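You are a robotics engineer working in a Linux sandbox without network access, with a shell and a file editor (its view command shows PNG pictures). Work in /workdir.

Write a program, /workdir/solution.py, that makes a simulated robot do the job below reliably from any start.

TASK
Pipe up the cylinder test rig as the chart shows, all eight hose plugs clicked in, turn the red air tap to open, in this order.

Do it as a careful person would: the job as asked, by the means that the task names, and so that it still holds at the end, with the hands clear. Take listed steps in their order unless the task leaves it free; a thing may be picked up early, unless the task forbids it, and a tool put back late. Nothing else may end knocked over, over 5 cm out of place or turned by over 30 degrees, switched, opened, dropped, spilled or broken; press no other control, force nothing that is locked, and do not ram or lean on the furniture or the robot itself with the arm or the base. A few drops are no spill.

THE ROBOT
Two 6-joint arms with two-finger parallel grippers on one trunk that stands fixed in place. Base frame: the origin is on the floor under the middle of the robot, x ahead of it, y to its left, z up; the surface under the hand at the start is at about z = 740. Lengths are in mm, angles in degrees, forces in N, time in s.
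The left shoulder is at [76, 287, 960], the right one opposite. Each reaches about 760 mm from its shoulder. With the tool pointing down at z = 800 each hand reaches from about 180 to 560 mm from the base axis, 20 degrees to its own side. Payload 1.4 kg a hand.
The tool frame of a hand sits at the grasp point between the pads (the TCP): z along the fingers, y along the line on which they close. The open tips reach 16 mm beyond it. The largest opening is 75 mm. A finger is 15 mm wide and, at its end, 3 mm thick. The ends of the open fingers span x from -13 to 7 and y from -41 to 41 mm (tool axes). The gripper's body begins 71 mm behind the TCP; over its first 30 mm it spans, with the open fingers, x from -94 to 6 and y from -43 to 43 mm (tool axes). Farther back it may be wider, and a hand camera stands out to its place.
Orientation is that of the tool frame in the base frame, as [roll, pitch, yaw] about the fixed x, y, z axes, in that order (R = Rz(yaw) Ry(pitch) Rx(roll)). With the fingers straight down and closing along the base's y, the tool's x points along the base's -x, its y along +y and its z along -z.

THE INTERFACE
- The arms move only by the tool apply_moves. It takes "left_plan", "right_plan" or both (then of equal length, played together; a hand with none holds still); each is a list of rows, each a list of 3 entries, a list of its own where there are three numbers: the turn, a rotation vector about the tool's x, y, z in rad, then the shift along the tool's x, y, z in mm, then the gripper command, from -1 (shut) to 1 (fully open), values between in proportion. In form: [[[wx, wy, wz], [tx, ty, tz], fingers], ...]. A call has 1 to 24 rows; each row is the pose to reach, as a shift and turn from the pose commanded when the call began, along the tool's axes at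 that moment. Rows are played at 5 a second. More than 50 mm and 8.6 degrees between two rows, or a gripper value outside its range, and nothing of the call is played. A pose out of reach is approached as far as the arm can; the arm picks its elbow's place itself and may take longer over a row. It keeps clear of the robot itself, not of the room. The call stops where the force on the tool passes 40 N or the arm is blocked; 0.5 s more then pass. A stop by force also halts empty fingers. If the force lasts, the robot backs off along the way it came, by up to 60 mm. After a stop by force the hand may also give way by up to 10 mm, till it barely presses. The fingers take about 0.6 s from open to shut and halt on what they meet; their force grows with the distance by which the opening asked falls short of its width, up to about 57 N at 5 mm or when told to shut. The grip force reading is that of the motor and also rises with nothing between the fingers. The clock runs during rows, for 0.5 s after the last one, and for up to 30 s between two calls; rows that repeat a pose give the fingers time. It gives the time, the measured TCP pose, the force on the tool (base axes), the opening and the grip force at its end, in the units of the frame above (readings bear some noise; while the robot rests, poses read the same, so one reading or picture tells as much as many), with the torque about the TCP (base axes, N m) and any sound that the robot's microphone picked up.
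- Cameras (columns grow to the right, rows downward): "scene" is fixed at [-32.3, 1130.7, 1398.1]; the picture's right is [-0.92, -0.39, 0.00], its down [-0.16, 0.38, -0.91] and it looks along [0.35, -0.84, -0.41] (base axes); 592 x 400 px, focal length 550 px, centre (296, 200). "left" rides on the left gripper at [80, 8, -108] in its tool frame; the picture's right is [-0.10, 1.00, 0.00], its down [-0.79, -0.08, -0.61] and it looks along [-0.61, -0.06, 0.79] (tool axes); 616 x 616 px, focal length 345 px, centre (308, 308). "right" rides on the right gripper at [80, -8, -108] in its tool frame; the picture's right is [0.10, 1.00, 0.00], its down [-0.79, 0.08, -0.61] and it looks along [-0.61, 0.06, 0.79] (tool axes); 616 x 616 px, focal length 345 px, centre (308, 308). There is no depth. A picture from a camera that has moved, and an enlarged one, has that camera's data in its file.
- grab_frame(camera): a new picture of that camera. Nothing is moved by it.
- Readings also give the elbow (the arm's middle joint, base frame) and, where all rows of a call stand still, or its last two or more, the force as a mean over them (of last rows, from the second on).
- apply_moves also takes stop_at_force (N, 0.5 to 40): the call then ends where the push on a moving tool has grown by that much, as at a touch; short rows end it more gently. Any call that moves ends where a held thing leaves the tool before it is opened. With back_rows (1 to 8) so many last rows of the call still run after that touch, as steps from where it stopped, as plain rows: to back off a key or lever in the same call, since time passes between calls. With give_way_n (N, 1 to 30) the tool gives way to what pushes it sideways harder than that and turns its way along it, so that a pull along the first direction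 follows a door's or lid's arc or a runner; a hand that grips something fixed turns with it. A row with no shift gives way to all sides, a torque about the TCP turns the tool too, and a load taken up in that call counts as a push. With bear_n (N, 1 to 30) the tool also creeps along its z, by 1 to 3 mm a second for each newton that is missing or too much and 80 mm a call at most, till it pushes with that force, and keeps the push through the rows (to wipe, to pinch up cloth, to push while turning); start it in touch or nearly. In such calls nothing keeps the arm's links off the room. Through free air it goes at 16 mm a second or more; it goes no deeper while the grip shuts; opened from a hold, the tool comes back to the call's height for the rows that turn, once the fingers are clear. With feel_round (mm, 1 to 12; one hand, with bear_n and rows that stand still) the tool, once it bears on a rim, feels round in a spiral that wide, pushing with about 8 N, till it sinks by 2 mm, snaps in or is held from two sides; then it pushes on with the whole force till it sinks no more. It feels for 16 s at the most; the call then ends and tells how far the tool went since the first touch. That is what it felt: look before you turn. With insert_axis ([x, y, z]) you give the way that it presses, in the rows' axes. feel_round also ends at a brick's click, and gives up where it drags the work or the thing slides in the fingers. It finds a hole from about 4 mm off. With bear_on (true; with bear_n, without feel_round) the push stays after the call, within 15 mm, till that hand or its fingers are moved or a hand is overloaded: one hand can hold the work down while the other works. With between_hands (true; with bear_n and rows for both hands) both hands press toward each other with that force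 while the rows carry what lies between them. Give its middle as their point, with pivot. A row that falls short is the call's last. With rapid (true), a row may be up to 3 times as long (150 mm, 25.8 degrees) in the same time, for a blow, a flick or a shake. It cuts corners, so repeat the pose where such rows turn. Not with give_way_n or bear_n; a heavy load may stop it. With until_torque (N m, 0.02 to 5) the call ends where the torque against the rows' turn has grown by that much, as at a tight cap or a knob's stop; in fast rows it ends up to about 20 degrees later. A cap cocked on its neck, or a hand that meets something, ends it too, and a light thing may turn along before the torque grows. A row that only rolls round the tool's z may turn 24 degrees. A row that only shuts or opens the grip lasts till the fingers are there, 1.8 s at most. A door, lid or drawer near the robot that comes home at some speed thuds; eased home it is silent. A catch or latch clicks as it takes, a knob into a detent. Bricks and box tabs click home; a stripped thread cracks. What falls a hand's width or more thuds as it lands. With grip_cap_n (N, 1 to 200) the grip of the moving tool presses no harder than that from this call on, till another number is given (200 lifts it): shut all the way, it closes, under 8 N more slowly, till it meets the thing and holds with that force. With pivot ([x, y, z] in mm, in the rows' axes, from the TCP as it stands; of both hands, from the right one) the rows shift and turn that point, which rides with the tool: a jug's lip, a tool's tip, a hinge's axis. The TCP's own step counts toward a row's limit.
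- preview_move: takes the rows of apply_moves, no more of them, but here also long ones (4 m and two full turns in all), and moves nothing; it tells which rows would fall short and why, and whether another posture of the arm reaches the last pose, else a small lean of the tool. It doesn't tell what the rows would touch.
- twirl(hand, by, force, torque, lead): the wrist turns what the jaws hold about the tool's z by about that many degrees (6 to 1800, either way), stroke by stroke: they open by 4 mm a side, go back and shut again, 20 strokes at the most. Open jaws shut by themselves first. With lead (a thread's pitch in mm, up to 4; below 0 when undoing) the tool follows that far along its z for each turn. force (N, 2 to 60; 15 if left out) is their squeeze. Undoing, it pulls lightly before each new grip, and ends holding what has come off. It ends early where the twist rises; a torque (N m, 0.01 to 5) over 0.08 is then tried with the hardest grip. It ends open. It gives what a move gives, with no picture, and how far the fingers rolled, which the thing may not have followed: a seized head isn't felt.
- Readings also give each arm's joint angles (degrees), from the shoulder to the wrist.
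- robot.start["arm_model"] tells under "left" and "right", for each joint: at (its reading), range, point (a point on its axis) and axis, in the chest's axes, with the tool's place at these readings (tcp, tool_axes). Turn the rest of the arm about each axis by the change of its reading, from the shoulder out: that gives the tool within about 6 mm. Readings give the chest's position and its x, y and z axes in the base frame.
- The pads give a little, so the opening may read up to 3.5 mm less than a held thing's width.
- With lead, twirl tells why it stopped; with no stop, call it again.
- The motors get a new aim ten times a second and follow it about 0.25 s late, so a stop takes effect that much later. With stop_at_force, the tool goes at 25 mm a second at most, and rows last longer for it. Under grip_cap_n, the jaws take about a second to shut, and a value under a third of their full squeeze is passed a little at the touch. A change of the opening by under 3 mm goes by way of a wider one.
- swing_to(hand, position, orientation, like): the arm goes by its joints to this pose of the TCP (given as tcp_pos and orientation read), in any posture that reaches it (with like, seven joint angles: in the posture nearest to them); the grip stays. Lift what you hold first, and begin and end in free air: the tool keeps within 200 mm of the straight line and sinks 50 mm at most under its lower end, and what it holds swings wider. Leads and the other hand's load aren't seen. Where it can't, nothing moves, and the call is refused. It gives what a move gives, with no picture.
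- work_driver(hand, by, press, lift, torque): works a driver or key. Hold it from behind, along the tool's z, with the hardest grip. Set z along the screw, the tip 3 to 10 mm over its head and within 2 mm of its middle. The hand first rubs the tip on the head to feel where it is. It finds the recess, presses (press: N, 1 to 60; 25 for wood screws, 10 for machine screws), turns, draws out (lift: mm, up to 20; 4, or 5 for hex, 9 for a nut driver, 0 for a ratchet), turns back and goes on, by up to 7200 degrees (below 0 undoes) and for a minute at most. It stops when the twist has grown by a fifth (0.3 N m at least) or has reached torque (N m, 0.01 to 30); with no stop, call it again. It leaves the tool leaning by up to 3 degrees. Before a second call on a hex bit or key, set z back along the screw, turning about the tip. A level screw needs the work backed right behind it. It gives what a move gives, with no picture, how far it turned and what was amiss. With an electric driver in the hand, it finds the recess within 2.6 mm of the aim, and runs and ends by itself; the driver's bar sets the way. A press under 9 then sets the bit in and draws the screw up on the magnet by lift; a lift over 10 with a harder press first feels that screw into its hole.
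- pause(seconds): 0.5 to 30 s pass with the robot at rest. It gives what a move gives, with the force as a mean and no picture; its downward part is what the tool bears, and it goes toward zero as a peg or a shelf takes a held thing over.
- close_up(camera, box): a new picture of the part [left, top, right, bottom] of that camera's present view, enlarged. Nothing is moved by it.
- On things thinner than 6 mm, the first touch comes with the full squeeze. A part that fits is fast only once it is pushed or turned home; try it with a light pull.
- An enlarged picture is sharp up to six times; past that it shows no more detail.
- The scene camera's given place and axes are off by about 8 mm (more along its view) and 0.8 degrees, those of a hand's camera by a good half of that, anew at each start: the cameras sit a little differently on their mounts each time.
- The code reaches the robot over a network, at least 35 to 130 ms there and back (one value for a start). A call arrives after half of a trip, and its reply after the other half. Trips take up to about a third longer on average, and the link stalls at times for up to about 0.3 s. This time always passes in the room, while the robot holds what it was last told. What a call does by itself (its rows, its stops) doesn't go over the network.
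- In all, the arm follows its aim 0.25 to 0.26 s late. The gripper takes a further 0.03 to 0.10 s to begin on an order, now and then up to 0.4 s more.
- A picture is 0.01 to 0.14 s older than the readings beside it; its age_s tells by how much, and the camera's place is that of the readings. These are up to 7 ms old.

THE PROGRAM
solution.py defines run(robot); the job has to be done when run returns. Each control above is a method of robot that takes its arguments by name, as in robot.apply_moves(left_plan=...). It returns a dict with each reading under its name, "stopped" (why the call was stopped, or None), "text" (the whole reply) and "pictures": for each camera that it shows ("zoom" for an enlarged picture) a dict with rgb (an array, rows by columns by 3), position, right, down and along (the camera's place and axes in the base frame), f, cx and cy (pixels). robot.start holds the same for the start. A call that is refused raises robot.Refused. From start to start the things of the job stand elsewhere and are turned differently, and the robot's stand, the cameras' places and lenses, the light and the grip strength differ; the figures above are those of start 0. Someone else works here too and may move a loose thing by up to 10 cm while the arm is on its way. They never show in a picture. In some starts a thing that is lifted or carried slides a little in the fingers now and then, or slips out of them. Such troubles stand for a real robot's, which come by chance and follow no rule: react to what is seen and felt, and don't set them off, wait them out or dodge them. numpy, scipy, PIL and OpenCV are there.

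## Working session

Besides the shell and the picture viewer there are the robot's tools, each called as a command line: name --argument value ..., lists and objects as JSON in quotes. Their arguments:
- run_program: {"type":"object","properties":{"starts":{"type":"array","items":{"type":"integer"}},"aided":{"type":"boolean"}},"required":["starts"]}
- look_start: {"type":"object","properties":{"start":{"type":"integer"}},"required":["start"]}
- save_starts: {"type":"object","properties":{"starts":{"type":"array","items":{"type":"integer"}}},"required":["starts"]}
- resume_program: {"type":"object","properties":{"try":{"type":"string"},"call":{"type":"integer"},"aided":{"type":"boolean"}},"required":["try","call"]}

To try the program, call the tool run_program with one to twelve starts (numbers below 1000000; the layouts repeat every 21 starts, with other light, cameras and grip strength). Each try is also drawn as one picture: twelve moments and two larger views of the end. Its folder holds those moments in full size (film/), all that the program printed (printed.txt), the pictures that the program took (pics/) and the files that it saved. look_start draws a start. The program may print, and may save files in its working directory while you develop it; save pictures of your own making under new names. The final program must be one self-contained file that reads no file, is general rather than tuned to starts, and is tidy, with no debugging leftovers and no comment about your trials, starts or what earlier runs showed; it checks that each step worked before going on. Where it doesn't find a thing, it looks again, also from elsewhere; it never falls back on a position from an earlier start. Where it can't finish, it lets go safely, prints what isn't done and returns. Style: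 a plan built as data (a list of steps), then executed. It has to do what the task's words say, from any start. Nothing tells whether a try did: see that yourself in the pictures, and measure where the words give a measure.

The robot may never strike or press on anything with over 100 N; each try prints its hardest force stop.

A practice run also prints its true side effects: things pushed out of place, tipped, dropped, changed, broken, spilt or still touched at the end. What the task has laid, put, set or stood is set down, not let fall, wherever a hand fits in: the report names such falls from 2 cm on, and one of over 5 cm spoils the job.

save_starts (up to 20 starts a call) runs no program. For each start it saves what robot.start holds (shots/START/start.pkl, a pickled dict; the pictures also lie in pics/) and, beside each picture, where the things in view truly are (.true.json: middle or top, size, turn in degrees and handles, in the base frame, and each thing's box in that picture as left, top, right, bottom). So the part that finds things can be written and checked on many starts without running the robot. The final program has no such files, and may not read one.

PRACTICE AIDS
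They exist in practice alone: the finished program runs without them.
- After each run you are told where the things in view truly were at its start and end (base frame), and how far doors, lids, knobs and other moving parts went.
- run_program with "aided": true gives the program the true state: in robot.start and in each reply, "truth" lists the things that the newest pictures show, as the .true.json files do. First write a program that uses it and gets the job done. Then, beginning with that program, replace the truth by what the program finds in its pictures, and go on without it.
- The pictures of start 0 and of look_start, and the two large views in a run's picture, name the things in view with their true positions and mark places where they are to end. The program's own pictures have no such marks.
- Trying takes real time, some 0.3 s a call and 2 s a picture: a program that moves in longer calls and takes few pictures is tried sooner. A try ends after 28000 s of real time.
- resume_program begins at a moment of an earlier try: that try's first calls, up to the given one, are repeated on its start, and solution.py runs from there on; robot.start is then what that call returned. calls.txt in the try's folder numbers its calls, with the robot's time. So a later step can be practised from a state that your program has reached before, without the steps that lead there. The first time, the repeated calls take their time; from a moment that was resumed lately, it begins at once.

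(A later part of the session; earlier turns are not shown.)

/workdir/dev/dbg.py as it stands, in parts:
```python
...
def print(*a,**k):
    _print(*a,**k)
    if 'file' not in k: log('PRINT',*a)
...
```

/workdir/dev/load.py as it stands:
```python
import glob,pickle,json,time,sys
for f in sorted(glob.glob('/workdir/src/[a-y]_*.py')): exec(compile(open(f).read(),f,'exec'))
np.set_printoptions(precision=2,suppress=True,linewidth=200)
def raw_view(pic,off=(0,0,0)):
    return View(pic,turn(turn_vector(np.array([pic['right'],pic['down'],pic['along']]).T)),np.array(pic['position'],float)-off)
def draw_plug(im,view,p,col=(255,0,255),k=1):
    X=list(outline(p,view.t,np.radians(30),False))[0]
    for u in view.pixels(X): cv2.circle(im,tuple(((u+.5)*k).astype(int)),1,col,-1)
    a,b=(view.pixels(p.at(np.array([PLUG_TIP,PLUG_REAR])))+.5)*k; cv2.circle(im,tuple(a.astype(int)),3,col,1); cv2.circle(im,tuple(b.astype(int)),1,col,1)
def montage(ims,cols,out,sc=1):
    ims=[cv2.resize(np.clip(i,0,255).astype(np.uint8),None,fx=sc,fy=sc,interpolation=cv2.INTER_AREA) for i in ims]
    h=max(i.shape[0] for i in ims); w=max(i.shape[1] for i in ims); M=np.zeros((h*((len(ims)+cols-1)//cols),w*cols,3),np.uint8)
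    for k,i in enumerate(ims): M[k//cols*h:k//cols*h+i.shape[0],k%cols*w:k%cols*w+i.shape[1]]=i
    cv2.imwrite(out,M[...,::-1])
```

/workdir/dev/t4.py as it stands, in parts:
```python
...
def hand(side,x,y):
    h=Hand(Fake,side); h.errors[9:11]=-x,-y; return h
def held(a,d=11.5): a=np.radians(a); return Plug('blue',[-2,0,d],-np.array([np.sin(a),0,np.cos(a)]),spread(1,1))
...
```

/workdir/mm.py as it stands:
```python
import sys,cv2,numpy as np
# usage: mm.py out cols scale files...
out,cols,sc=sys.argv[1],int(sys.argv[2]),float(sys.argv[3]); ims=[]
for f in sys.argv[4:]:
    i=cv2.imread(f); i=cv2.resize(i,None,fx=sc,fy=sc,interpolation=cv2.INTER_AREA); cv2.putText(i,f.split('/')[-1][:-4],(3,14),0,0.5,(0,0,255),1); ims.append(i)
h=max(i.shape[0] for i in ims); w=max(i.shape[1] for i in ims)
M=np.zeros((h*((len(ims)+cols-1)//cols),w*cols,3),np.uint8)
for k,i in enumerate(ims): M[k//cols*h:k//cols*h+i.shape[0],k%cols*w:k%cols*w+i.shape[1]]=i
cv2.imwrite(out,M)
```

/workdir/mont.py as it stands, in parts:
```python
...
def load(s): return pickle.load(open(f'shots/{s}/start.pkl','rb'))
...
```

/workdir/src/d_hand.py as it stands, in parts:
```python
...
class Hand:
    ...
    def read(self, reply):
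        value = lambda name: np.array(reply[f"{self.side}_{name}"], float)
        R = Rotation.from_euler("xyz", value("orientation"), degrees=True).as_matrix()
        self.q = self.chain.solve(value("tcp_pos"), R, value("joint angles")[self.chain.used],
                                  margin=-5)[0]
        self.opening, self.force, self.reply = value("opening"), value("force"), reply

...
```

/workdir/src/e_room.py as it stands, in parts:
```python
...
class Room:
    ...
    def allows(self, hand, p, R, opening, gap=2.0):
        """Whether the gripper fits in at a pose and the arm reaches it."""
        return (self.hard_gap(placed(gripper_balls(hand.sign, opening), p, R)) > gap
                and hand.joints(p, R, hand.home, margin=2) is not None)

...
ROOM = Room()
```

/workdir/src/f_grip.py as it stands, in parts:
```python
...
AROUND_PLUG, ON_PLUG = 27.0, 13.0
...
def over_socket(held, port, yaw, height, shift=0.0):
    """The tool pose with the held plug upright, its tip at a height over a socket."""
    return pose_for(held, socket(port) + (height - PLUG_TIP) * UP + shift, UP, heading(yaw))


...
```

```bash
cd /workdir && cat dev/dbg.py mk.sh lg.sh pic.py; cat dev/t4.py dev/t15.py; ls runs | tail -20
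```

```text
# ---- dev helpers
import pickle, time, traceback, functools
np.set_printoptions(precision=1,suppress=True,linewidth=250)
LOGF=open('log.txt','w'); REC=[]; HANDS={}; SNAP={}
def log(*a): print(*a,file=LOGF,flush=True)
_print=print
def print(*a,**k):
    _print(*a,**k)
    if 'file' not in k: log('PRINT',*a)
class Spy:
    def __init__(s,r):
        s.r=r; s.start=r.start; s.Refused=r.Refused; s.n=0; s.truth=r.start.get('truth',[]); s.t=0
        tap=[t for t in s.truth if 'tap' in t['name']]; s.off=np.array(tap[0]['pivot'][:2]+[0.]) if tap else None
    def __getattr__(s,name):
        f=getattr(s.r,name)
        def call(**kw):
            rep=f(**kw); s.n+=1; s.t=rep.get('time_s',s.t)
            if 'truth' in rep: s.truth=rep['truth']
            extra={k:v for k,v in rep.items() if not k.startswith(('left_','right_','chest','left joints','right joints','taken','stops so far','stopped')) and 'times; it has' not in k and k not in('text','pictures','truth','time_s')}
            if extra or rep.get('stopped'): log('   #',s.n,name,'STOP:' if rep.get('stopped') else '',rep.get('stopped') or '',extra)
            if 'out of reach' in rep.get('text',''): log('   #',s.n,'TEXT',rep['text'][:400])
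            return rep
        return call
def yl(R):
    z=R[:,2]; y=R[:,1]; yaw=np.degrees(np.arctan2(-y[0],y[1])); f=np.array([np.cos(np.radians(yaw)),np.sin(np.radians(yaw)),0])
    return np.array([yaw,np.degrees(np.arctan2(z@f,-z[2])),np.degrees(np.arcsin(y[2]))])
def at(h): p,R=h.pose(); return f'#{h.robot.n} t{h.robot.t:.0f} {p}{yl(R).round()} F{h.force.round()} op{h.opening}'
def true_plug(robot,colour,near):
    ts=[t for t in robot.truth if 'plug' in t['name'] and colour in t['name']]
    if not ts or robot.off is None: return None
    t=min(ts,key=lambda t:np.linalg.norm(np.array(t['centre'])-robot.off-near)); t['c']=np.array(t['centre'])-robot.off; return t
def vs(robot,pl):
    t=true_plug(robot,pl.colour,pl.middle)
    s=f'{pl.at(-4.5)} az{np.degrees(np.arctan2(pl.axis[1],pl.axis[0])):.0f} t{angle_between(pl.axis,UP):.0f} s{pl.score:.2f}'
    return s+(f" d{pl.at(-4.5)-t['c']} Ty{t['yaw']:.0f}t{t['tilt']}" if t else '')
def hs(pl): return f'{pl.middle} a{np.degrees(np.arctan2(-pl.axis[0],-pl.axis[2])):.1f} b{np.degrees(np.arcsin(pl.axis[1])):.1f}'
def scene(robot,box=(120,100,470,400)): return robot.close_up(camera='scene',box=list(box))
def wrap(name,after=None,before=None,cls=None):
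    f=getattr(cls,name) if cls else globals()[name]
    @functools.wraps(f)
    def g(*a,**k):
        pre=before(*a,**k) if before else None
        r=f(*a,**k)
        if after: after(r,pre,*a,**k)
        return r
    if cls: setattr(cls,name,g)
    else: globals()[name]=g
wrap('travel',lambda r,pre,h,p,R,*a:log('  travel',at(h),'cpu%.1f'%(time.process_time()-pre)),lambda *a:time.process_time())
wrap('loose_plugs',lambda r,pre,h,v,pr,sz,*a:log('   loose',f'#{h.robot.n}','agree',v.agreeing,[vs(h.robot,p) for p in r]))
wrap('survey',lambda r,pre,h,*a:log(' survey',[vs(h.robot,p) for p in r[0]]))
wrap('take',lambda r,pre,h,*a:log(' took',at(h),hs(h.held)))
wrap('lay_down',lambda r,pre,h,*a:log(' laid'))
wrap('check_plugs',lambda r,pre,h,*a:log(' checked',ROOM.seated))
wrap('release',lambda r,pre,h,*a:log(' released',at(h)))
wrap('tap_angle',lambda r,pre,h,*a:log(' tap',r,[t.get('now') for t in h.robot.truth if 'tap' in t['name']]))
wrap('socket_yaw',lambda r,pre,*a:None)
LAST={}; VIEWS=[]
def _fp(r,pre,view,prior,dist,gripped=False):
    if not gripped and view.f>400: VIEWS.append(dict(n=list(HANDS.values())[0].robot.n,R=view.R,t=view.t,gains=[h.gains for h in HANDS.values()],prior=(prior.colour,prior.middle,prior.axis,prior.doubt),truth=[t for t in list(HANDS.values())[0].robot.truth if 'plug' in t['name']],off=list(HANDS.values())[0].robot.off))
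    if gripped:
        LAST['held']=r; REC.append(dict(n=list(HANDS.values())[0].robot.n,picture={k:v for k,v in view.picture.items()},rgb=view.rgb.clip(0,255).astype(np.uint8),R=view.R,t=view.t,prior=(prior.colour,prior.middle,prior.axis)))
        REC[-1]['picture'].pop('rgb'); log('   heldfit',[hs(p)+f' s{p.score:.2f} {np.round(p.parts,2).tolist()}' for p in r])
wrap('find_plugs',_fp)
def _lh(r,pre,h):
    p,R=h.pose(); log('  held',at(h),hs(h.held),'|',vs(h.robot,h.held.carried(p,R)))
    t=true_plug(h.robot,h.held.colour,p)
    if t: REC[-1]['true']=(R.T@(t['c']-p),t['tilt'],R.T@UP)
wrap('look_at_held',_lh)
PR={}
def _pb(h,port): PR['on']=port; PR['l']=[]; PR['tip']=h.held.at(PLUG_TIP); p,R=h.pose(); PR['l'].append(f'{p+R@PR["tip"]-socket(port)}')
def _pa(r,pre,h,port): PR['on']=None; log('  press',port,r,*PR['l'])
wrap('press_in',_pa,_pb)
def _pl(r,pre,h,c):
    if PR.get('on'): p,R=h.pose(); w=p+R@PR['tip']-socket(PR['on']); PR['l'].append(f'({w[0]:.0f},{w[1]:.0f},{w[2]:.1f}|{h.force[2]:.0f})')
wrap('play',_pl,cls=Hand)
_settle=Hand.settle; SET=[]
def settle(h,p,R,within=.8,tries=4):
    e=[]
    for _ in range(tries):
        e.append(h.pose()[0]-p); n=h.robot.n; q0,t0,c0,g=h.q,h.trend,h.command,h.joints(p,R); _settle(h,p,R,within,1)
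        if h.robot.n==n: break
        SET.append((h.side,n,q0,g,h.q,t0,h.trend,c0,h.command))
    else: e.append(h.pose()[0]-p)
    if len(e)>3: log('    settle',*e)
Hand.settle=settle
_init=Hand.__init__
def init(h,robot,side): _init(h,robot,side); HANDS[side]=h
Hand.__init__=init
def snapshot(robot):
    st={s:{k:v for k,v in h.__dict__.items() if k not in('robot','reply','chain','held','fingertips')} for s,h in HANDS.items()}
    for s,h in HANDS.items():
        if h.fingertips: st[s]['fingertips']=({k:(v if k!='rgb' else v[:1,:1]) for k,v in h.fingertips[0].items()},)+h.fingertips[1:]
    import copy
    SNAP[robot.n]=copy.deepcopy((st,list(ROOM.seated),{tuple(k):v for k,v in ROOM.hoses.items()},robot.off,{k:robot.start[k] for k in('arm_model','chest position')}))
_co=carry_out
def carry_out(h,name,action,details):
    log('STEP',name,h.side,f'#{h.robot.n} t{h.robot.t:.0f}'); snapshot(h.robot); r=_co(h,name,action,details)
    if SCENES and action in(first_plug,second_plug): scene(h.robot,(200,130,420,330))
    return r
SCENES=False
_run=run
def dump(): pickle.dump(SET,open('set.pkl','wb')); pickle.dump(VIEWS,open('views.pkl','wb')); pickle.dump(SNAP,open('snap.pkl','wb'))
def run(robot):
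    robot=Spy(robot)
    try: _run(robot)
    except Exception: log(traceback.format_exc()); raise
    finally: dump(); log('END',robot.n,robot.t)
def revive(robot,run,n):
    st,seated,hoses,off,start=pickle.load(open(f'/workdir/runs/{run}/snap.pkl','rb'))[n]
    robot=Spy(robot); robot.off=off; robot.n=n; rep=robot.pause(seconds=.5); S=pickle.load(open('/workdir/shots/0/start.pkl','rb')); robot.start={**S,**start}
    for s in st: h=Hand(robot,s); h.__dict__.update(st[s]); h.read(rep)
    ROOM.seated=seated
    for k,v in hoses.items(): ROOM.hoses[[h for h in globals().values() if isinstance(h,Hose) and h.cylinder==k[1]][0]]=v
    return robot
def resume(robot,run,n,first,last=99):
    robot=revive(robot,run,n)
    try:
        for name,side,action,*details in PLAN[first:last]:
            if not carry_out(HANDS[side],name,action,details): break
    except Exception: log(traceback.format_exc()); raise
    finally: dump(); log('END',robot.n,robot.t)
#!/bin/bash
cd /workdir; for f in src/[a-y]_*.py; do cat $f; echo; echo; done > solution.py; cat dev/dbg.py "$@" >> solution.py; python3 -m py_compile solution.py
#!/bin/bash
# usage: lg.sh [run-dir-prefix] [from-pattern] [to-pattern]
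d=$(ls -d /workdir/runs/${1}* | tail -1); sed -n "/${2:-.}/,/${3:-^END}/p" $d/log.txt | sed "s/array//g;s/np.float64//g;s/'//g;s/  */ /g;s/\[ /[/g;s/\. / /g;s/\.\]/]/g" | cut -c1-${W:-260}; echo $d
import sys,glob,json,re
# usage: pic.py run call... -> picture files of those call numbers
d=sorted(glob.glob('/workdir/runs/'+sys.argv[1]+'*'))[-1]
calls=[l.split() for l in open(d+'/calls.txt') if l[0].isdigit()]
looks=[int(c[0]) for c in calls if c[3] in('grab_frame','close_up')]
files=[f for f in sorted(glob.glob(d+'/pics/*.png')) if not f.split('/')[-1].startswith('000')]
m=dict(zip(looks[::-1],files[::-1]))
print(*[m[int(a)] for a in sys.argv[2:]])
exec(open('/workdir/dev/load.py').read())
class Fake: start=pickle.load(open('/workdir/shots/0/start.pkl','rb'))
def hand(side,x,y):
    h=Hand(Fake,side); h.errors[9:11]=-x,-y; return h
def held(a,d=11.5): a=np.radians(a); return Plug('blue',[-2,0,d],-np.array([np.sin(a),0,np.cos(a)]),spread(1,1))
if __name__=='__main__' and len(sys.argv)>1:
  for side,hose in (('left',LEFT_BLUE),('left',LEFT_YELLOW),('right',RIGHT_YELLOW),('right',RIGHT_BLUE)):
    for port,yaws,als in ((hose.cylinder,hose.first_yaws,(63,71)),(hose.valve,hose.second_yaws,(56,44))):
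        print(port,[ [[socket_yaw(hand(side,x,y),held(a),port,yaws) for y in (-5,-105,-205)] for x in (469,519,569)] for a in als])
  for x in (469,569):
    for y in (-5,-205):
        h=hand('right',x,y); print(x,y,[(yaw,h.joints(TAP_HANDLE-attitude(yaw,50)@[0,0,8],attitude(yaw,50),h.home) is not None) for yaw in (100,90,60,25)])
exec(open('/workdir/dev/t4.py').read())
def study(side,fixed,others,azs,yaws,port,r=52):
  ROOM.seated=others+[fixed]
  for az in azs:
    pos=socket(fixed)+r*heading(az); pos[2]=777; ax=unit(UP+np.tan(np.radians(10))*heading(az-12*(1 if side=='right' else 0)))
    pl=Plug('blue',pos,ax,spread(1,1)); row=[]
    for y in yaws:
        best=[]
        for x0,y0 in ((469,-5),(469,-205),(569,-5),(569,-205)):
            h=hand(side,x0,y0); g=next((g for g in grips(h,pl,[heading(y)],(63,60,57,54,50),(12,),(0,3,5.5)) if socket_yaw(h,g[0],port) is not None),None)
            best.append(0 if not g else round(angle_between(g[0].axis,-UP)))
        row.append(f'{y}:{min(best)}'+(f'-{max(best)}' if max(best)!=min(best) else ''))
    print(fixed,az,pos[:2].round(),*row)
study('right','D',list('AB12'),(-55,-45,-35,-25,-15,0),(30,45,52,60,68,75,90),'3',55)
study('right','C',list('AB12D3'),(-30,-20,-10,0),(30,45,52,60,68,75,90),'4',55)
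study('left','A',[],(-165,-155,-145,-135),(-5,-20,-35,-50,-65,-80),'2',48)
study('left','B',list('A2'),(120,130,140,150),(55,42,30,15,0,-15,-30),'1')
008_start0
009_start0
010_start0
011_start0
012_start0
013_start0
014_start0
015_start0
015_start13
015_start7
016_start0
017_start0
018_start1
018_start2
018_start3
018_start5
019_start0
020_start13
020_start2
020_start4
```

View /workdir/start0/pics/000_left.png

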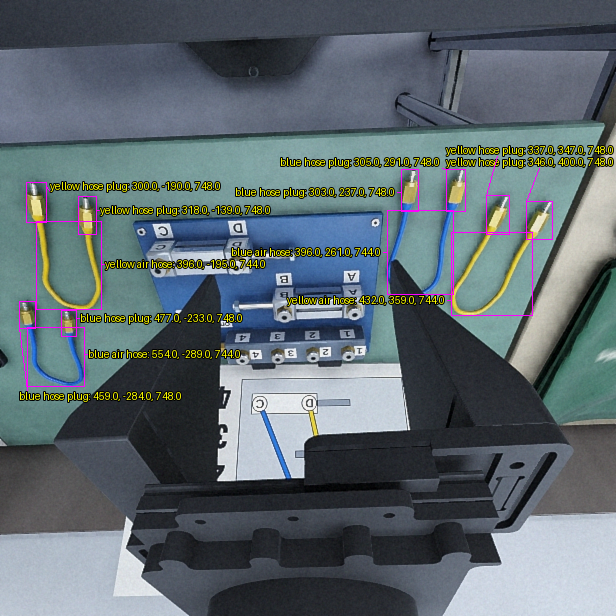

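```bash
cd /workdir && ls runs/020_start4 runs/020_start4/film; W=220 ./lg.sh 020_start4 'STEP yellow hose into B' | grep -v -E 'heldfit|^ travel' | head -70
```

```text
runs/020_start4:
calls.txt
film
film.png
log.txt
pics
printed.txt
set.pkl
snap.pkl
solution.py
views.pkl

runs/020_start4/film:
00_0s.png
01_26s.png
02_44s.png
03_66s.png
04_89s.png
05_112s.png
06_138s.png
07_174s.png
08_208s.png
09_259s.png
10_308s.png
11_369s.png
STEP yellow hose into B left #77 t107
 survey [[-83.5 435.1 747.7] az-25 t87 s0.80 d[1.5 0.1 -0.3] Ty65t90, [-110.2 380.4 747.9] az-21 t88 s0.80 d[-2.2 1.4 -0.1] Ty68t90]
 loose #86 agree 100 [[-109.2 379.7 750.1] az-22 t90 s0.86 d[-1.2 0.7 2.1] Ty68t90]
 took #90 t131 [-99.4 376.7 789.7][-22 -26 0] F[1 -0 -4] op12.9 [-1.8 0 12.1] a63.1 b0.0
 held #96 t140 [-98.3 155.2 836.3][30 63 -0] F[-0 0 1] op12.9 [-2.5 -0.1 12 ] a63.4 b-0.4 | [-88.1 161 828.6] az-5 t1 s0.83 d[-0.1 0 -0.4] Ty120t1
 settle [-1.1 0.1 -1.7] [-0.2 0.3 -2.2] [-0.2 0.9 1.5] [0.1 -0.3 1 ] [0.4 -0.1 0.7]
 # 107 apply_moves {heard: snap}
 press B True [0.4 -0.2 4.7] (0,1,-5.5|4) (0,0,-10.3|9) (-1,-0,-12.2|12) (-1,-0,-13.5|14) (-2,-1,-17.7|14) (1,2,-13.2|2) (1,1,-11.6|-5) (1,1,-13.6|0)
 released #113 t160 [-137.9 104.3 843.4][30 64 0] F[0 4 1] op27.0
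STEP yellow hose into 1 left #113 t160
 loose #116 agree 197 [[-99.2 194.7 772.8] az126 t9 s0.67 d[-1.2 1.7 -0.2] Ty119t9]
 loose #119 agree 193 [[-99.8 193.1 772.5] az127 t9 s0.71 d[-1.8 0.1 -0.5] Ty119t9]
 loose #122 agree 156 [[-97.3 193.5 772.7] az103 t6 s0.76 d[0.7 1.5 -0.3] Ty114t6]
 took #128 t179 [-106.3 193.2 812.5][-0 31 -6] F[0 -0 -2] op12.9 [1.1 0 15.3] a30.6 b0.0
 released #134 t187 [-149.8 174.5 863.7][0 32 -1] F[2 -3 -1] op27.0
PRINT yellow hose into 1: the free yellow plug had to be moved first
 loose #138 agree 229 [[-101.6 177.4 796.9] az140 t12 s0.68 d[-5.6 1.4 3.9] Ty120t10]
 loose #141 agree 203 [[-100.4 174.8 794.3] az144 t10 s0.78 d[-4.4 -1.2 1.3] Ty120t10]
 loose #145 agree 13 []
PRINT yellow hose into 1: the yellow plug is no longer where it was seen
 loose #149 agree 234 [[-100.6 175.7 773.3] az91 t10 s0.72 d[-1.6 -0.3 0.3] Ty115t10]
 loose #152 agree 186 [[-100.3 175.5 772.7] az90 t10 s0.77 d[-1.3 -0.5 -0.3] Ty115t10]
 loose #155 agree 161 [[-101.5 175.3 772.4] az52 t20 s0.82 d[-0.5 0.3 0.4] Ty101t21]
PRINT yellow hose into 1: the yellow plug has moved to where the hand doesnt fit
 loose #159 agree 222 [[-102.3 175.2 773.2] az77 t11 s0.63 d[-1.3 -0.8 0.2] Ty110t11]
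 loose #162 agree 188 [[-102.2 175.4 772.4] az75 t11 s0.82 d[-1.2 -0.6 -0.6] Ty110t11]
 loose #165 agree 146 [[-99.5 177.2 772.6] az61 t14 s0.77 d[0.5 1.2 0.6] Ty110t14]
 took #171 t234 [-108.7 183.3 810.6][-0 33 -12] F[-0 -0 -2] op12.9 [0.1 0 11.6] a40.4 b-0.0
 released #175 t240 [-122.6 175.1 791.1][-2 41 -1] F[0 2 2] op27.0
PRINT yellow hose into 1: the free yellow plug had to be moved first
 loose #179 agree 197 [[-100 189.1 772.7] az85 t4 s0.70 d[-0 1.1 -0.3] Ty113t4]
 loose #182 agree 193 [[-100.3 188.1 772.5] az77 t4 s0.75 d[-0.3 0.1 -0.5] Ty113t4]
 loose #185 agree 154 [[-100.7 189.1 772.6] az38 t15 s0.79 d[0.3 1.1 0.6] Ty100t16]
PRINT yellow hose into 1: the yellow plug has moved to where the hand doesnt fit
 loose #189 agree 222 [[-103.1 185.9 773.4] az63 t6 s0.65 d[-1.1 -0.1 0.4] Ty112t6]
 loose #192 agree 190 [[-102.6 185.5 773 ] az57 t6 s0.77 d[-0.6 -0.5 -0 ] Ty112t6]
 loose #195 agree 145 [[-100 188.1 772.5] az39 t10 s0.74 d[0 1.1 -0.5] Ty112t10]
 took #201 t270 [-108.6 189.7 812.4][-0 32 -6] F[0 -1 -2] op12.9 [-0.2 0 11.8] a40.4 b-0.0
 released #205 t276 [-124.9 176.5 791.8][-1 41 -0] F[0 0 2] op27.0
PRINT yellow hose into 1: the free yellow plug had to be moved first
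STEP check the plugs left #206 t277
 checked [A, 2, B]
STEP take the hand clear left #214 t290
STEP make room right #215 t294
STEP find the rig left #216 t296
STEP blue hose into A left #216 t296
STEP blue hose into 2 left #216 t296
STEP yellow hose into B left #216 t296
STEP yellow hose into 1 left #216 t296
 loose #219 agree 205 [[-99.3 175.4 773.3] az97 t10 s0.65 d[-1.3 0.4 0.3] Ty118t10]
 loose #222 agree 190 [[-99 174.5 772.8] az96 t10 s0.75 d[-1 -0.5 -0.2] Ty118t10]
PRINT yellow hose into 1: the free yellow plug cant be gripped
 loose #226 agree 229 [[-97.4 175.8 772.4] az95 t10 s0.62 d[0.6 0.8 -0.6] Ty118t10, [1.7 176.9 791.6] az179 t8 s0.51 d[76.7 36.9 -14.4] Ty120t0]
 loose #229 agree 192 [[-98.1 175 772.1] az94 t10 s0.77 d[-0.1 -0 -0.9] Ty118t10]
PRINT yellow hose into 1: the free yellow plug cant be gripped
 loose #233 agree 203 [[-98.1 176.2 772.6] az96 t10 s0.65 d[-0.1 1.2 -0.4] Ty118t10]
 loose #236 agree 189 [[-98.3 174.9 772.1] az94 t10 s0.75 d[-0.3 -0.1 -0.9] Ty118t10]
PRINT yellow hose into 1: the free yellow plug cant be gripped
 loose #240 agree 226 []
 loose #243 agree 212 [[-99.3 174.2 773.3] az96 t10 s0.72 d[-1.3 -0.8 0.3] Ty118t10, [-112.6 125.2 812.4] az25 t24 s0.52 d[-37.6 -14.8 6.4] Ty120t0]
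 loose #246 agree 221 [[-98.8 175.9 773.8] az95 t10 s0.71 d[-0.8 0.9 0.8] Ty118t10]
PRINT yellow hose into 1: the free yellow plug cant be gripped
 loose #250 agree 206 [[-97.3 176.2 772.8] az96 t10 s0.66 d[0.7 1.2 -0.2] Ty118t10]
 loose #253 agree 194 [[-98.2 174.9 772.1] az94 t10 s0.77 d[-0.2 -0.1 -0.9] Ty118t10]
PRINT yellow hose into 1: the free yellow plug cant be gripped
 loose #257 agree 225 [[-97.9 175.8 773 ] az97 t10 s0.64 d[0.1 0.8 0 ] Ty118t10, [-0.2 176.9 792.6] az176 t9 s0.51 d[74.8 36.9 -13.4] Ty120t0]
 loose #260 agree 184 [[-98.3 175 772.3] az94 t10 s0.76 d[-0.3 0 -0.7] Ty118t10]
PRINT yellow hose into 1: the free yellow plug cant be gripped
STEP check the plugs left #261 t354
 checked [A, 2, B]
```

```bash
cd /workdir && python3 mm.py /tmp/m.png 3 0.8 $(python3 pic.py 020_start4 115 118 121 148 151 154) && echo ok
```

```text
ok
```

View /tmp/m.png

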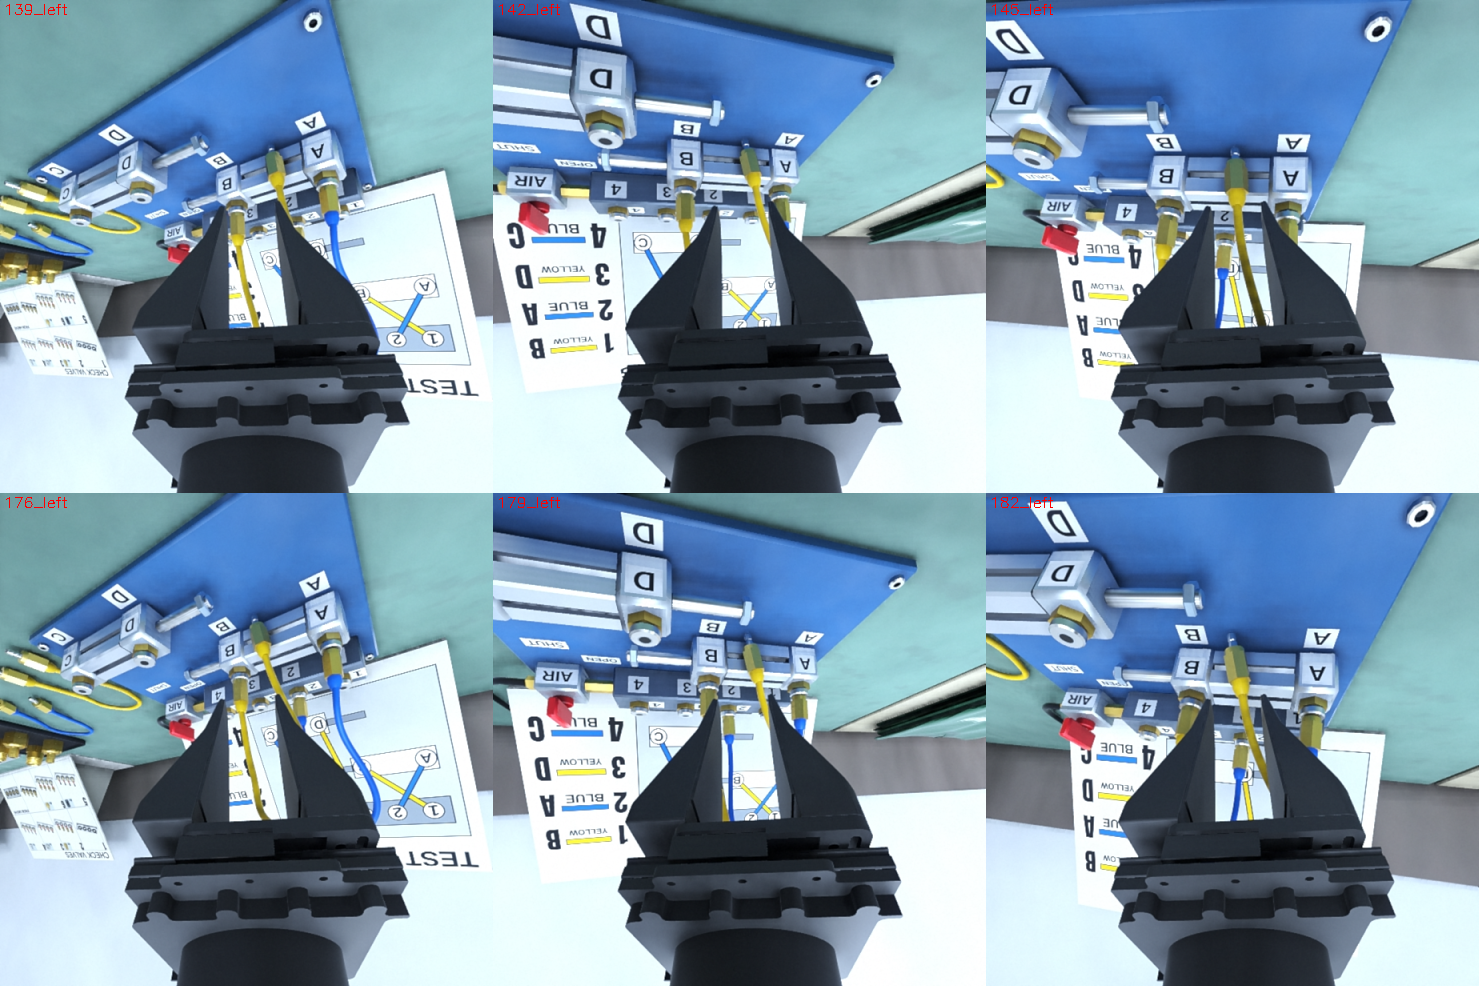

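```bash
cd /workdir && ls shots | tr '\n' ' '; cat > dev/t18.py <<'EOF'
exec(open('/workdir/dev/t4.py').read())
import glob,json
L={}
for s in range(21):
    try: f=sorted(glob.glob(f'/workdir/shots/{s}/pics/*scene*.true.json')+glob.glob(f'/workdir/shots/{s}/pics/*.true.json'))
    except: continue
    for g in f:
        T=json.load(open(g)); T=T if isinstance(T,list) else T.get('things',T)
        tap=[t for t in T if 'tap' in t['name']]
        if tap: L[s]=tap[0]['pivot'][:2]; break
print(L)
ROOM.seated=['A','2']
for s,(x,y) in L.items():
    h=hand('left',x,y); row=[]
    for a in (63,67,71):
        ok=[yaw for yaw in range(-50,75,5) if all(ROOM.allows(h,*over_socket(held(a),'B',yaw,hh),AROUND_PLUG) for hh in (-13,30))]
        row.append(f'a{a}: {min(ok)}..{max(ok)} ({len(ok)})' if ok else '-')
    print(s,x,y,*row)
EOF
python3 dev/t18.py; for r in 020_start2 020_start13 018_start1 018_start5; do grep -i -E "plug" runs/$r/printed.txt | head -3; done; ls runs/020_start2
```

```text
0 1 10 11 12 13 14 15 16 17 18 19 2 3 4 5 6 7 8 9 {0: [519.0, -55.0], 1: [519.0, -55.0], 2: [469.0, -155.0], 3: [569.0, -55.0], 4: [469.0, -105.0], 5: [569.0, -205.0], 6: [569.0, -55.0], 7: [469.0, -155.0], 8: [519.0, -155.0], 9: [469.0, -55.0], 10: [519.0, -155.0], 11: [519.0, -155.0], 12: [569.0, -5.0], 13: [519.0, -155.0], 14: [519.0, -55.0], 15: [569.0, -55.0], 16: [569.0, -105.0], 17: [569.0, -5.0], 18: [569.0, -105.0], 19: [519.0, -105.0]}
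0 519.0 -55.0 a63: -50..45 (20) a67: -50..45 (20) a71: -50..45 (20)
1 519.0 -55.0 a63: -50..45 (20) a67: -50..45 (20) a71: -50..45 (20)
2 469.0 -155.0 a63: -50..40 (19) a67: -50..35 (18) a71: -50..35 (18)
3 569.0 -55.0 a63: -50..45 (20) a67: -50..45 (20) a71: -50..45 (20)
4 469.0 -105.0 a63: -50..45 (20) a67: -50..40 (19) a71: -50..35 (18)
5 569.0 -205.0 a63: -50..30 (17) a67: -50..30 (17) a71: -50..30 (17)
6 569.0 -55.0 a63: -50..45 (20) a67: -50..45 (20) a71: -50..45 (20)
7 469.0 -155.0 a63: -50..40 (19) a67: -50..35 (18) a71: -50..35 (18)
8 519.0 -155.0 a63: -50..40 (19) a67: -50..40 (19) a71: -50..35 (18)
9 469.0 -55.0 a63: -50..45 (20) a67: -50..45 (20) a71: -50..40 (19)
10 519.0 -155.0 a63: -50..40 (19) a67: -50..40 (19) a71: -50..35 (18)
11 519.0 -155.0 a63: -50..40 (19) a67: -50..40 (19) a71: -50..35 (18)
12 569.0 -5.0 a63: -50..45 (20) a67: -50..45 (20) a71: -50..45 (20)
13 519.0 -155.0 a63: -50..40 (19) a67: -50..40 (19) a71: -50..35 (18)
14 519.0 -55.0 a63: -50..45 (20) a67: -50..45 (20) a71: -50..45 (20)
15 569.0 -55.0 a63: -50..45 (20) a67: -50..45 (20) a71: -50..45 (20)
16 569.0 -105.0 a63: -50..45 (20) a67: -50..45 (20) a71: -50..45 (20)
17 569.0 -5.0 a63: -50..45 (20) a67: -50..45 (20) a71: -50..45 (20)
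18 569.0 -105.0 a63: -50..45 (20) a67: -50..45 (20) a71: -50..45 (20)
19 519.0 -105.0 a63: -50..45 (20) a67: -50..45 (20) a71: -50..45 (20)
yellow hose into 1: the free yellow plug had to be moved first
blue hose into 4: the blue plug has moved to where the hand doesn't fit
yellow hose into 1: no loose yellow plug is to be seen
yellow hose into 3: the yellow plug is no longer where it was seen
yellow hose into 3: the yellow plug is no longer where it was seen
calls.txt
film
film.png
log.txt
pics
printed.txt
set.pkl
snap.pkl
solution.py
views.pkl
```

```bash
cd /workdir && cat dev/t8.py; cat dev/load.py; python3 - <<'EOF'
import json,glob
T=json.load(open(sorted(glob.glob('/workdir/shots/4/pics/*left*.true.json'))[0]))
T=T if isinstance(T,list) else T.get('things',T)
for t in T: print({k:v for k,v in t.items() if k!='box'})
EOF
```

```text
exec(open('/workdir/dev/load.py').read())
import subprocess
def loadpic(f):
    j=json.load(open(f[:-4]+'.json')); j['rgb']=cv2.imread(f)[...,::-1].copy(); return j
def views(run,n,off):
    full,zoom=subprocess.check_output(['python3','/workdir/pic.py',run,str(n-1),str(n)]).decode().split()
    v=raw_view(loadpic(full),off); fits=[RIG.fit(g,(6,4,3,2,2),2,10) for g in RIG.guesses(v,35)]; f,ag,_=max(fits,key=lambda f:f[1])
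    z=View(loadpic(zoom),f.R,f.t); z.rgb=z.rgb*RIG.white(f).astype(np.float32); return z,ag
if __name__=='__main__':
  ims=[]
  for run,n,off,true in (('018_start1',47,(519,-55,0),(-113,204,773)),('018_start1',50,(519,-55,0),(-113,204,773)),('018_start5',48,(569,-205,0),(-114,207,773))):
    z,ag=views(run,n,off)
    pr=Plug('blue',[-122,208,777],UP,spread([15,15,10],[14,14,2]))
    ps=find_plugs(z,pr,z.depth(pr.middle)); p=ps[0]; print(ag,p.at(-4.5)-true,p.axis,p.parts)
    m=colour_maps(z.rgb,z.f/z.depth(pr.middle))
    u=z.pixels(p.middle).astype(int); sl=np.s_[max(u[1]-130,0):u[1]+130,u[0]-90:u[0]+90]
    big=cv2.resize(z.rgb.clip(0,255).astype(np.uint8),None,fx=2,fy=2); draw_plug(big,z,p,k=2)
    ims+=[big[2*sl[0].start:2*sl[0].stop,2*sl[1].start:2*sl[1].stop],cv2.resize(255*np.dstack([m['brass'],m['steel'],m['blue']])[sl],None,fx=2,fy=2)]
  montage(ims,6,'/workdir/view/a.png',.8)
import glob,pickle,json,time,sys
for f in sorted(glob.glob('/workdir/src/[a-y]_*.py')): exec(compile(open(f).read(),f,'exec'))
np.set_printoptions(precision=2,suppress=True,linewidth=200)
def raw_view(pic,off=(0,0,0)):
    return View(pic,turn(turn_vector(np.array([pic['right'],pic['down'],pic['along']]).T)),np.array(pic['position'],float)-off)
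def draw_plug(im,view,p,col=(255,0,255),k=1):
    X=list(outline(p,view.t,np.radians(30),False))[0]
    for u in view.pixels(X): cv2.circle(im,tuple(((u+.5)*k).astype(int)),1,col,-1)
    a,b=(view.pixels(p.at(np.array([PLUG_TIP,PLUG_REAR])))+.5)*k; cv2.circle(im,tuple(a.astype(int)),3,col,1); cv2.circle(im,tuple(b.astype(int)),1,col,1)
def montage(ims,cols,out,sc=1):
    ims=[cv2.resize(np.clip(i,0,255).astype(np.uint8),None,fx=sc,fy=sc,interpolation=cv2.INTER_AREA) for i in ims]
    h=max(i.shape[0] for i in ims); w=max(i.shape[1] for i in ims); M=np.zeros((h*((len(ims)+cols-1)//cols),w*cols,3),np.uint8)
    for k,i in enumerate(ims): M[k//cols*h:k//cols*h+i.shape[0],k%cols*w:k%cols*w+i.shape[1]]=i
    cv2.imwrite(out,M[...,::-1])
{'name': 'yellow air hose', 'centre': [456.0, 268.0, 744.0], 'corners': [[382.0, 272.0, 748.0], [499.0, 228.0, 743.0], [513.0, 261.0, 743.0], [404.0, 321.0, 748.0]], 'top_z': 748.0}
{'name': 'yellow hose plug', 'centre': [384.0, 330.0, 748.0], 'size': [14.0, 16.0, 46.0], 'yaw': 65.0, 'tilt': 90, 'foot_top_z': [740.0, 756.0]}
{'name': 'yellow hose plug', 'centre': [362.0, 281.0, 748.0], 'size': [14.0, 16.0, 46.0], 'yaw': 65.0, 'tilt': 91, 'foot_top_z': [740.0, 757.0]}
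{'name': 'blue air hose', 'centre': [380.0, 272.0, 749.0], 'corners': [[309.0, 270.0, 748.0], [327.0, 220.0, 748.0], [429.0, 262.0, 752.0], [410.0, 316.0, 757.0]], 'top_z': 757.0}
{'name': 'blue hose plug', 'centre': [288.0, 263.0, 748.0], 'size': [14.0, 16.0, 46.0], 'yaw': 110.0, 'tilt': 90, 'foot_top_z': [740.0, 756.0]}
{'name': 'blue hose plug', 'centre': [306.0, 212.0, 748.0], 'size': [14.0, 16.0, 46.0], 'yaw': 110.0, 'tilt': 90, 'foot_top_z': [740.0, 756.0]}
{'name': 'yellow air hose', 'centre': [390.0, -194.0, 744.0], 'corners': [[319.0, -171.0, 748.0], [322.0, -225.0, 748.0], [446.0, -209.0, 743.0], [443.0, -173.0, 743.0]], 'top_z': 748.0}
{'name': 'yellow hose plug', 'centre': [297.0, -172.0, 748.0], 'size': [14.0, 16.0, 46.0], 'yaw': 93.0, 'tilt': 90, 'foot_top_z': [740.0, 756.0]}
{'name': 'yellow hose plug', 'centre': [300.0, -226.0, 748.0], 'size': [14.0, 16.0, 46.0], 'yaw': 93.0, 'tilt': 90, 'foot_top_z': [740.0, 756.0]}
{'name': 'blue air hose', 'centre': [424.0, -355.0, 744.0], 'corners': [[350.0, -343.0, 748.0], [454.0, -397.0, 743.0], [481.0, -360.0, 743.0], [378.0, -297.0, 748.0]], 'top_z': 748.0}
{'name': 'blue hose plug', 'centre': [359.0, -286.0, 748.0], 'size': [14.0, 16.0, 46.0], 'yaw': 60.0, 'tilt': 90, 'foot_top_z': [740.0, 756.0]}
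{'name': 'blue hose plug', 'centre': [332.0, -332.0, 748.0], 'size': [14.0, 16.0, 46.0], 'yaw': 60.0, 'tilt': 90, 'foot_top_z': [740.0, 756.0]}
{'name': 'red air tap', 'centre': [466.0, -105.0, 796.0], 'handles': [[469.0, -105.0, 800.0]], 'moves': 'turns', 'axis': [0.0, 0.0, 1.0], 'pivot': [469.0, -105.0, 780.0], 'now': 0.0, 'shut_open': [0.0, -90.0]}
{'name': 'piping chart', 'centre': [630.0, 23.0, 873.0], 'size': [420.0, 193.0, 265.0], 'yaw': -88.0, 'tilt': 0, 'foot_top_z': [740.0, 1005.0]}
```

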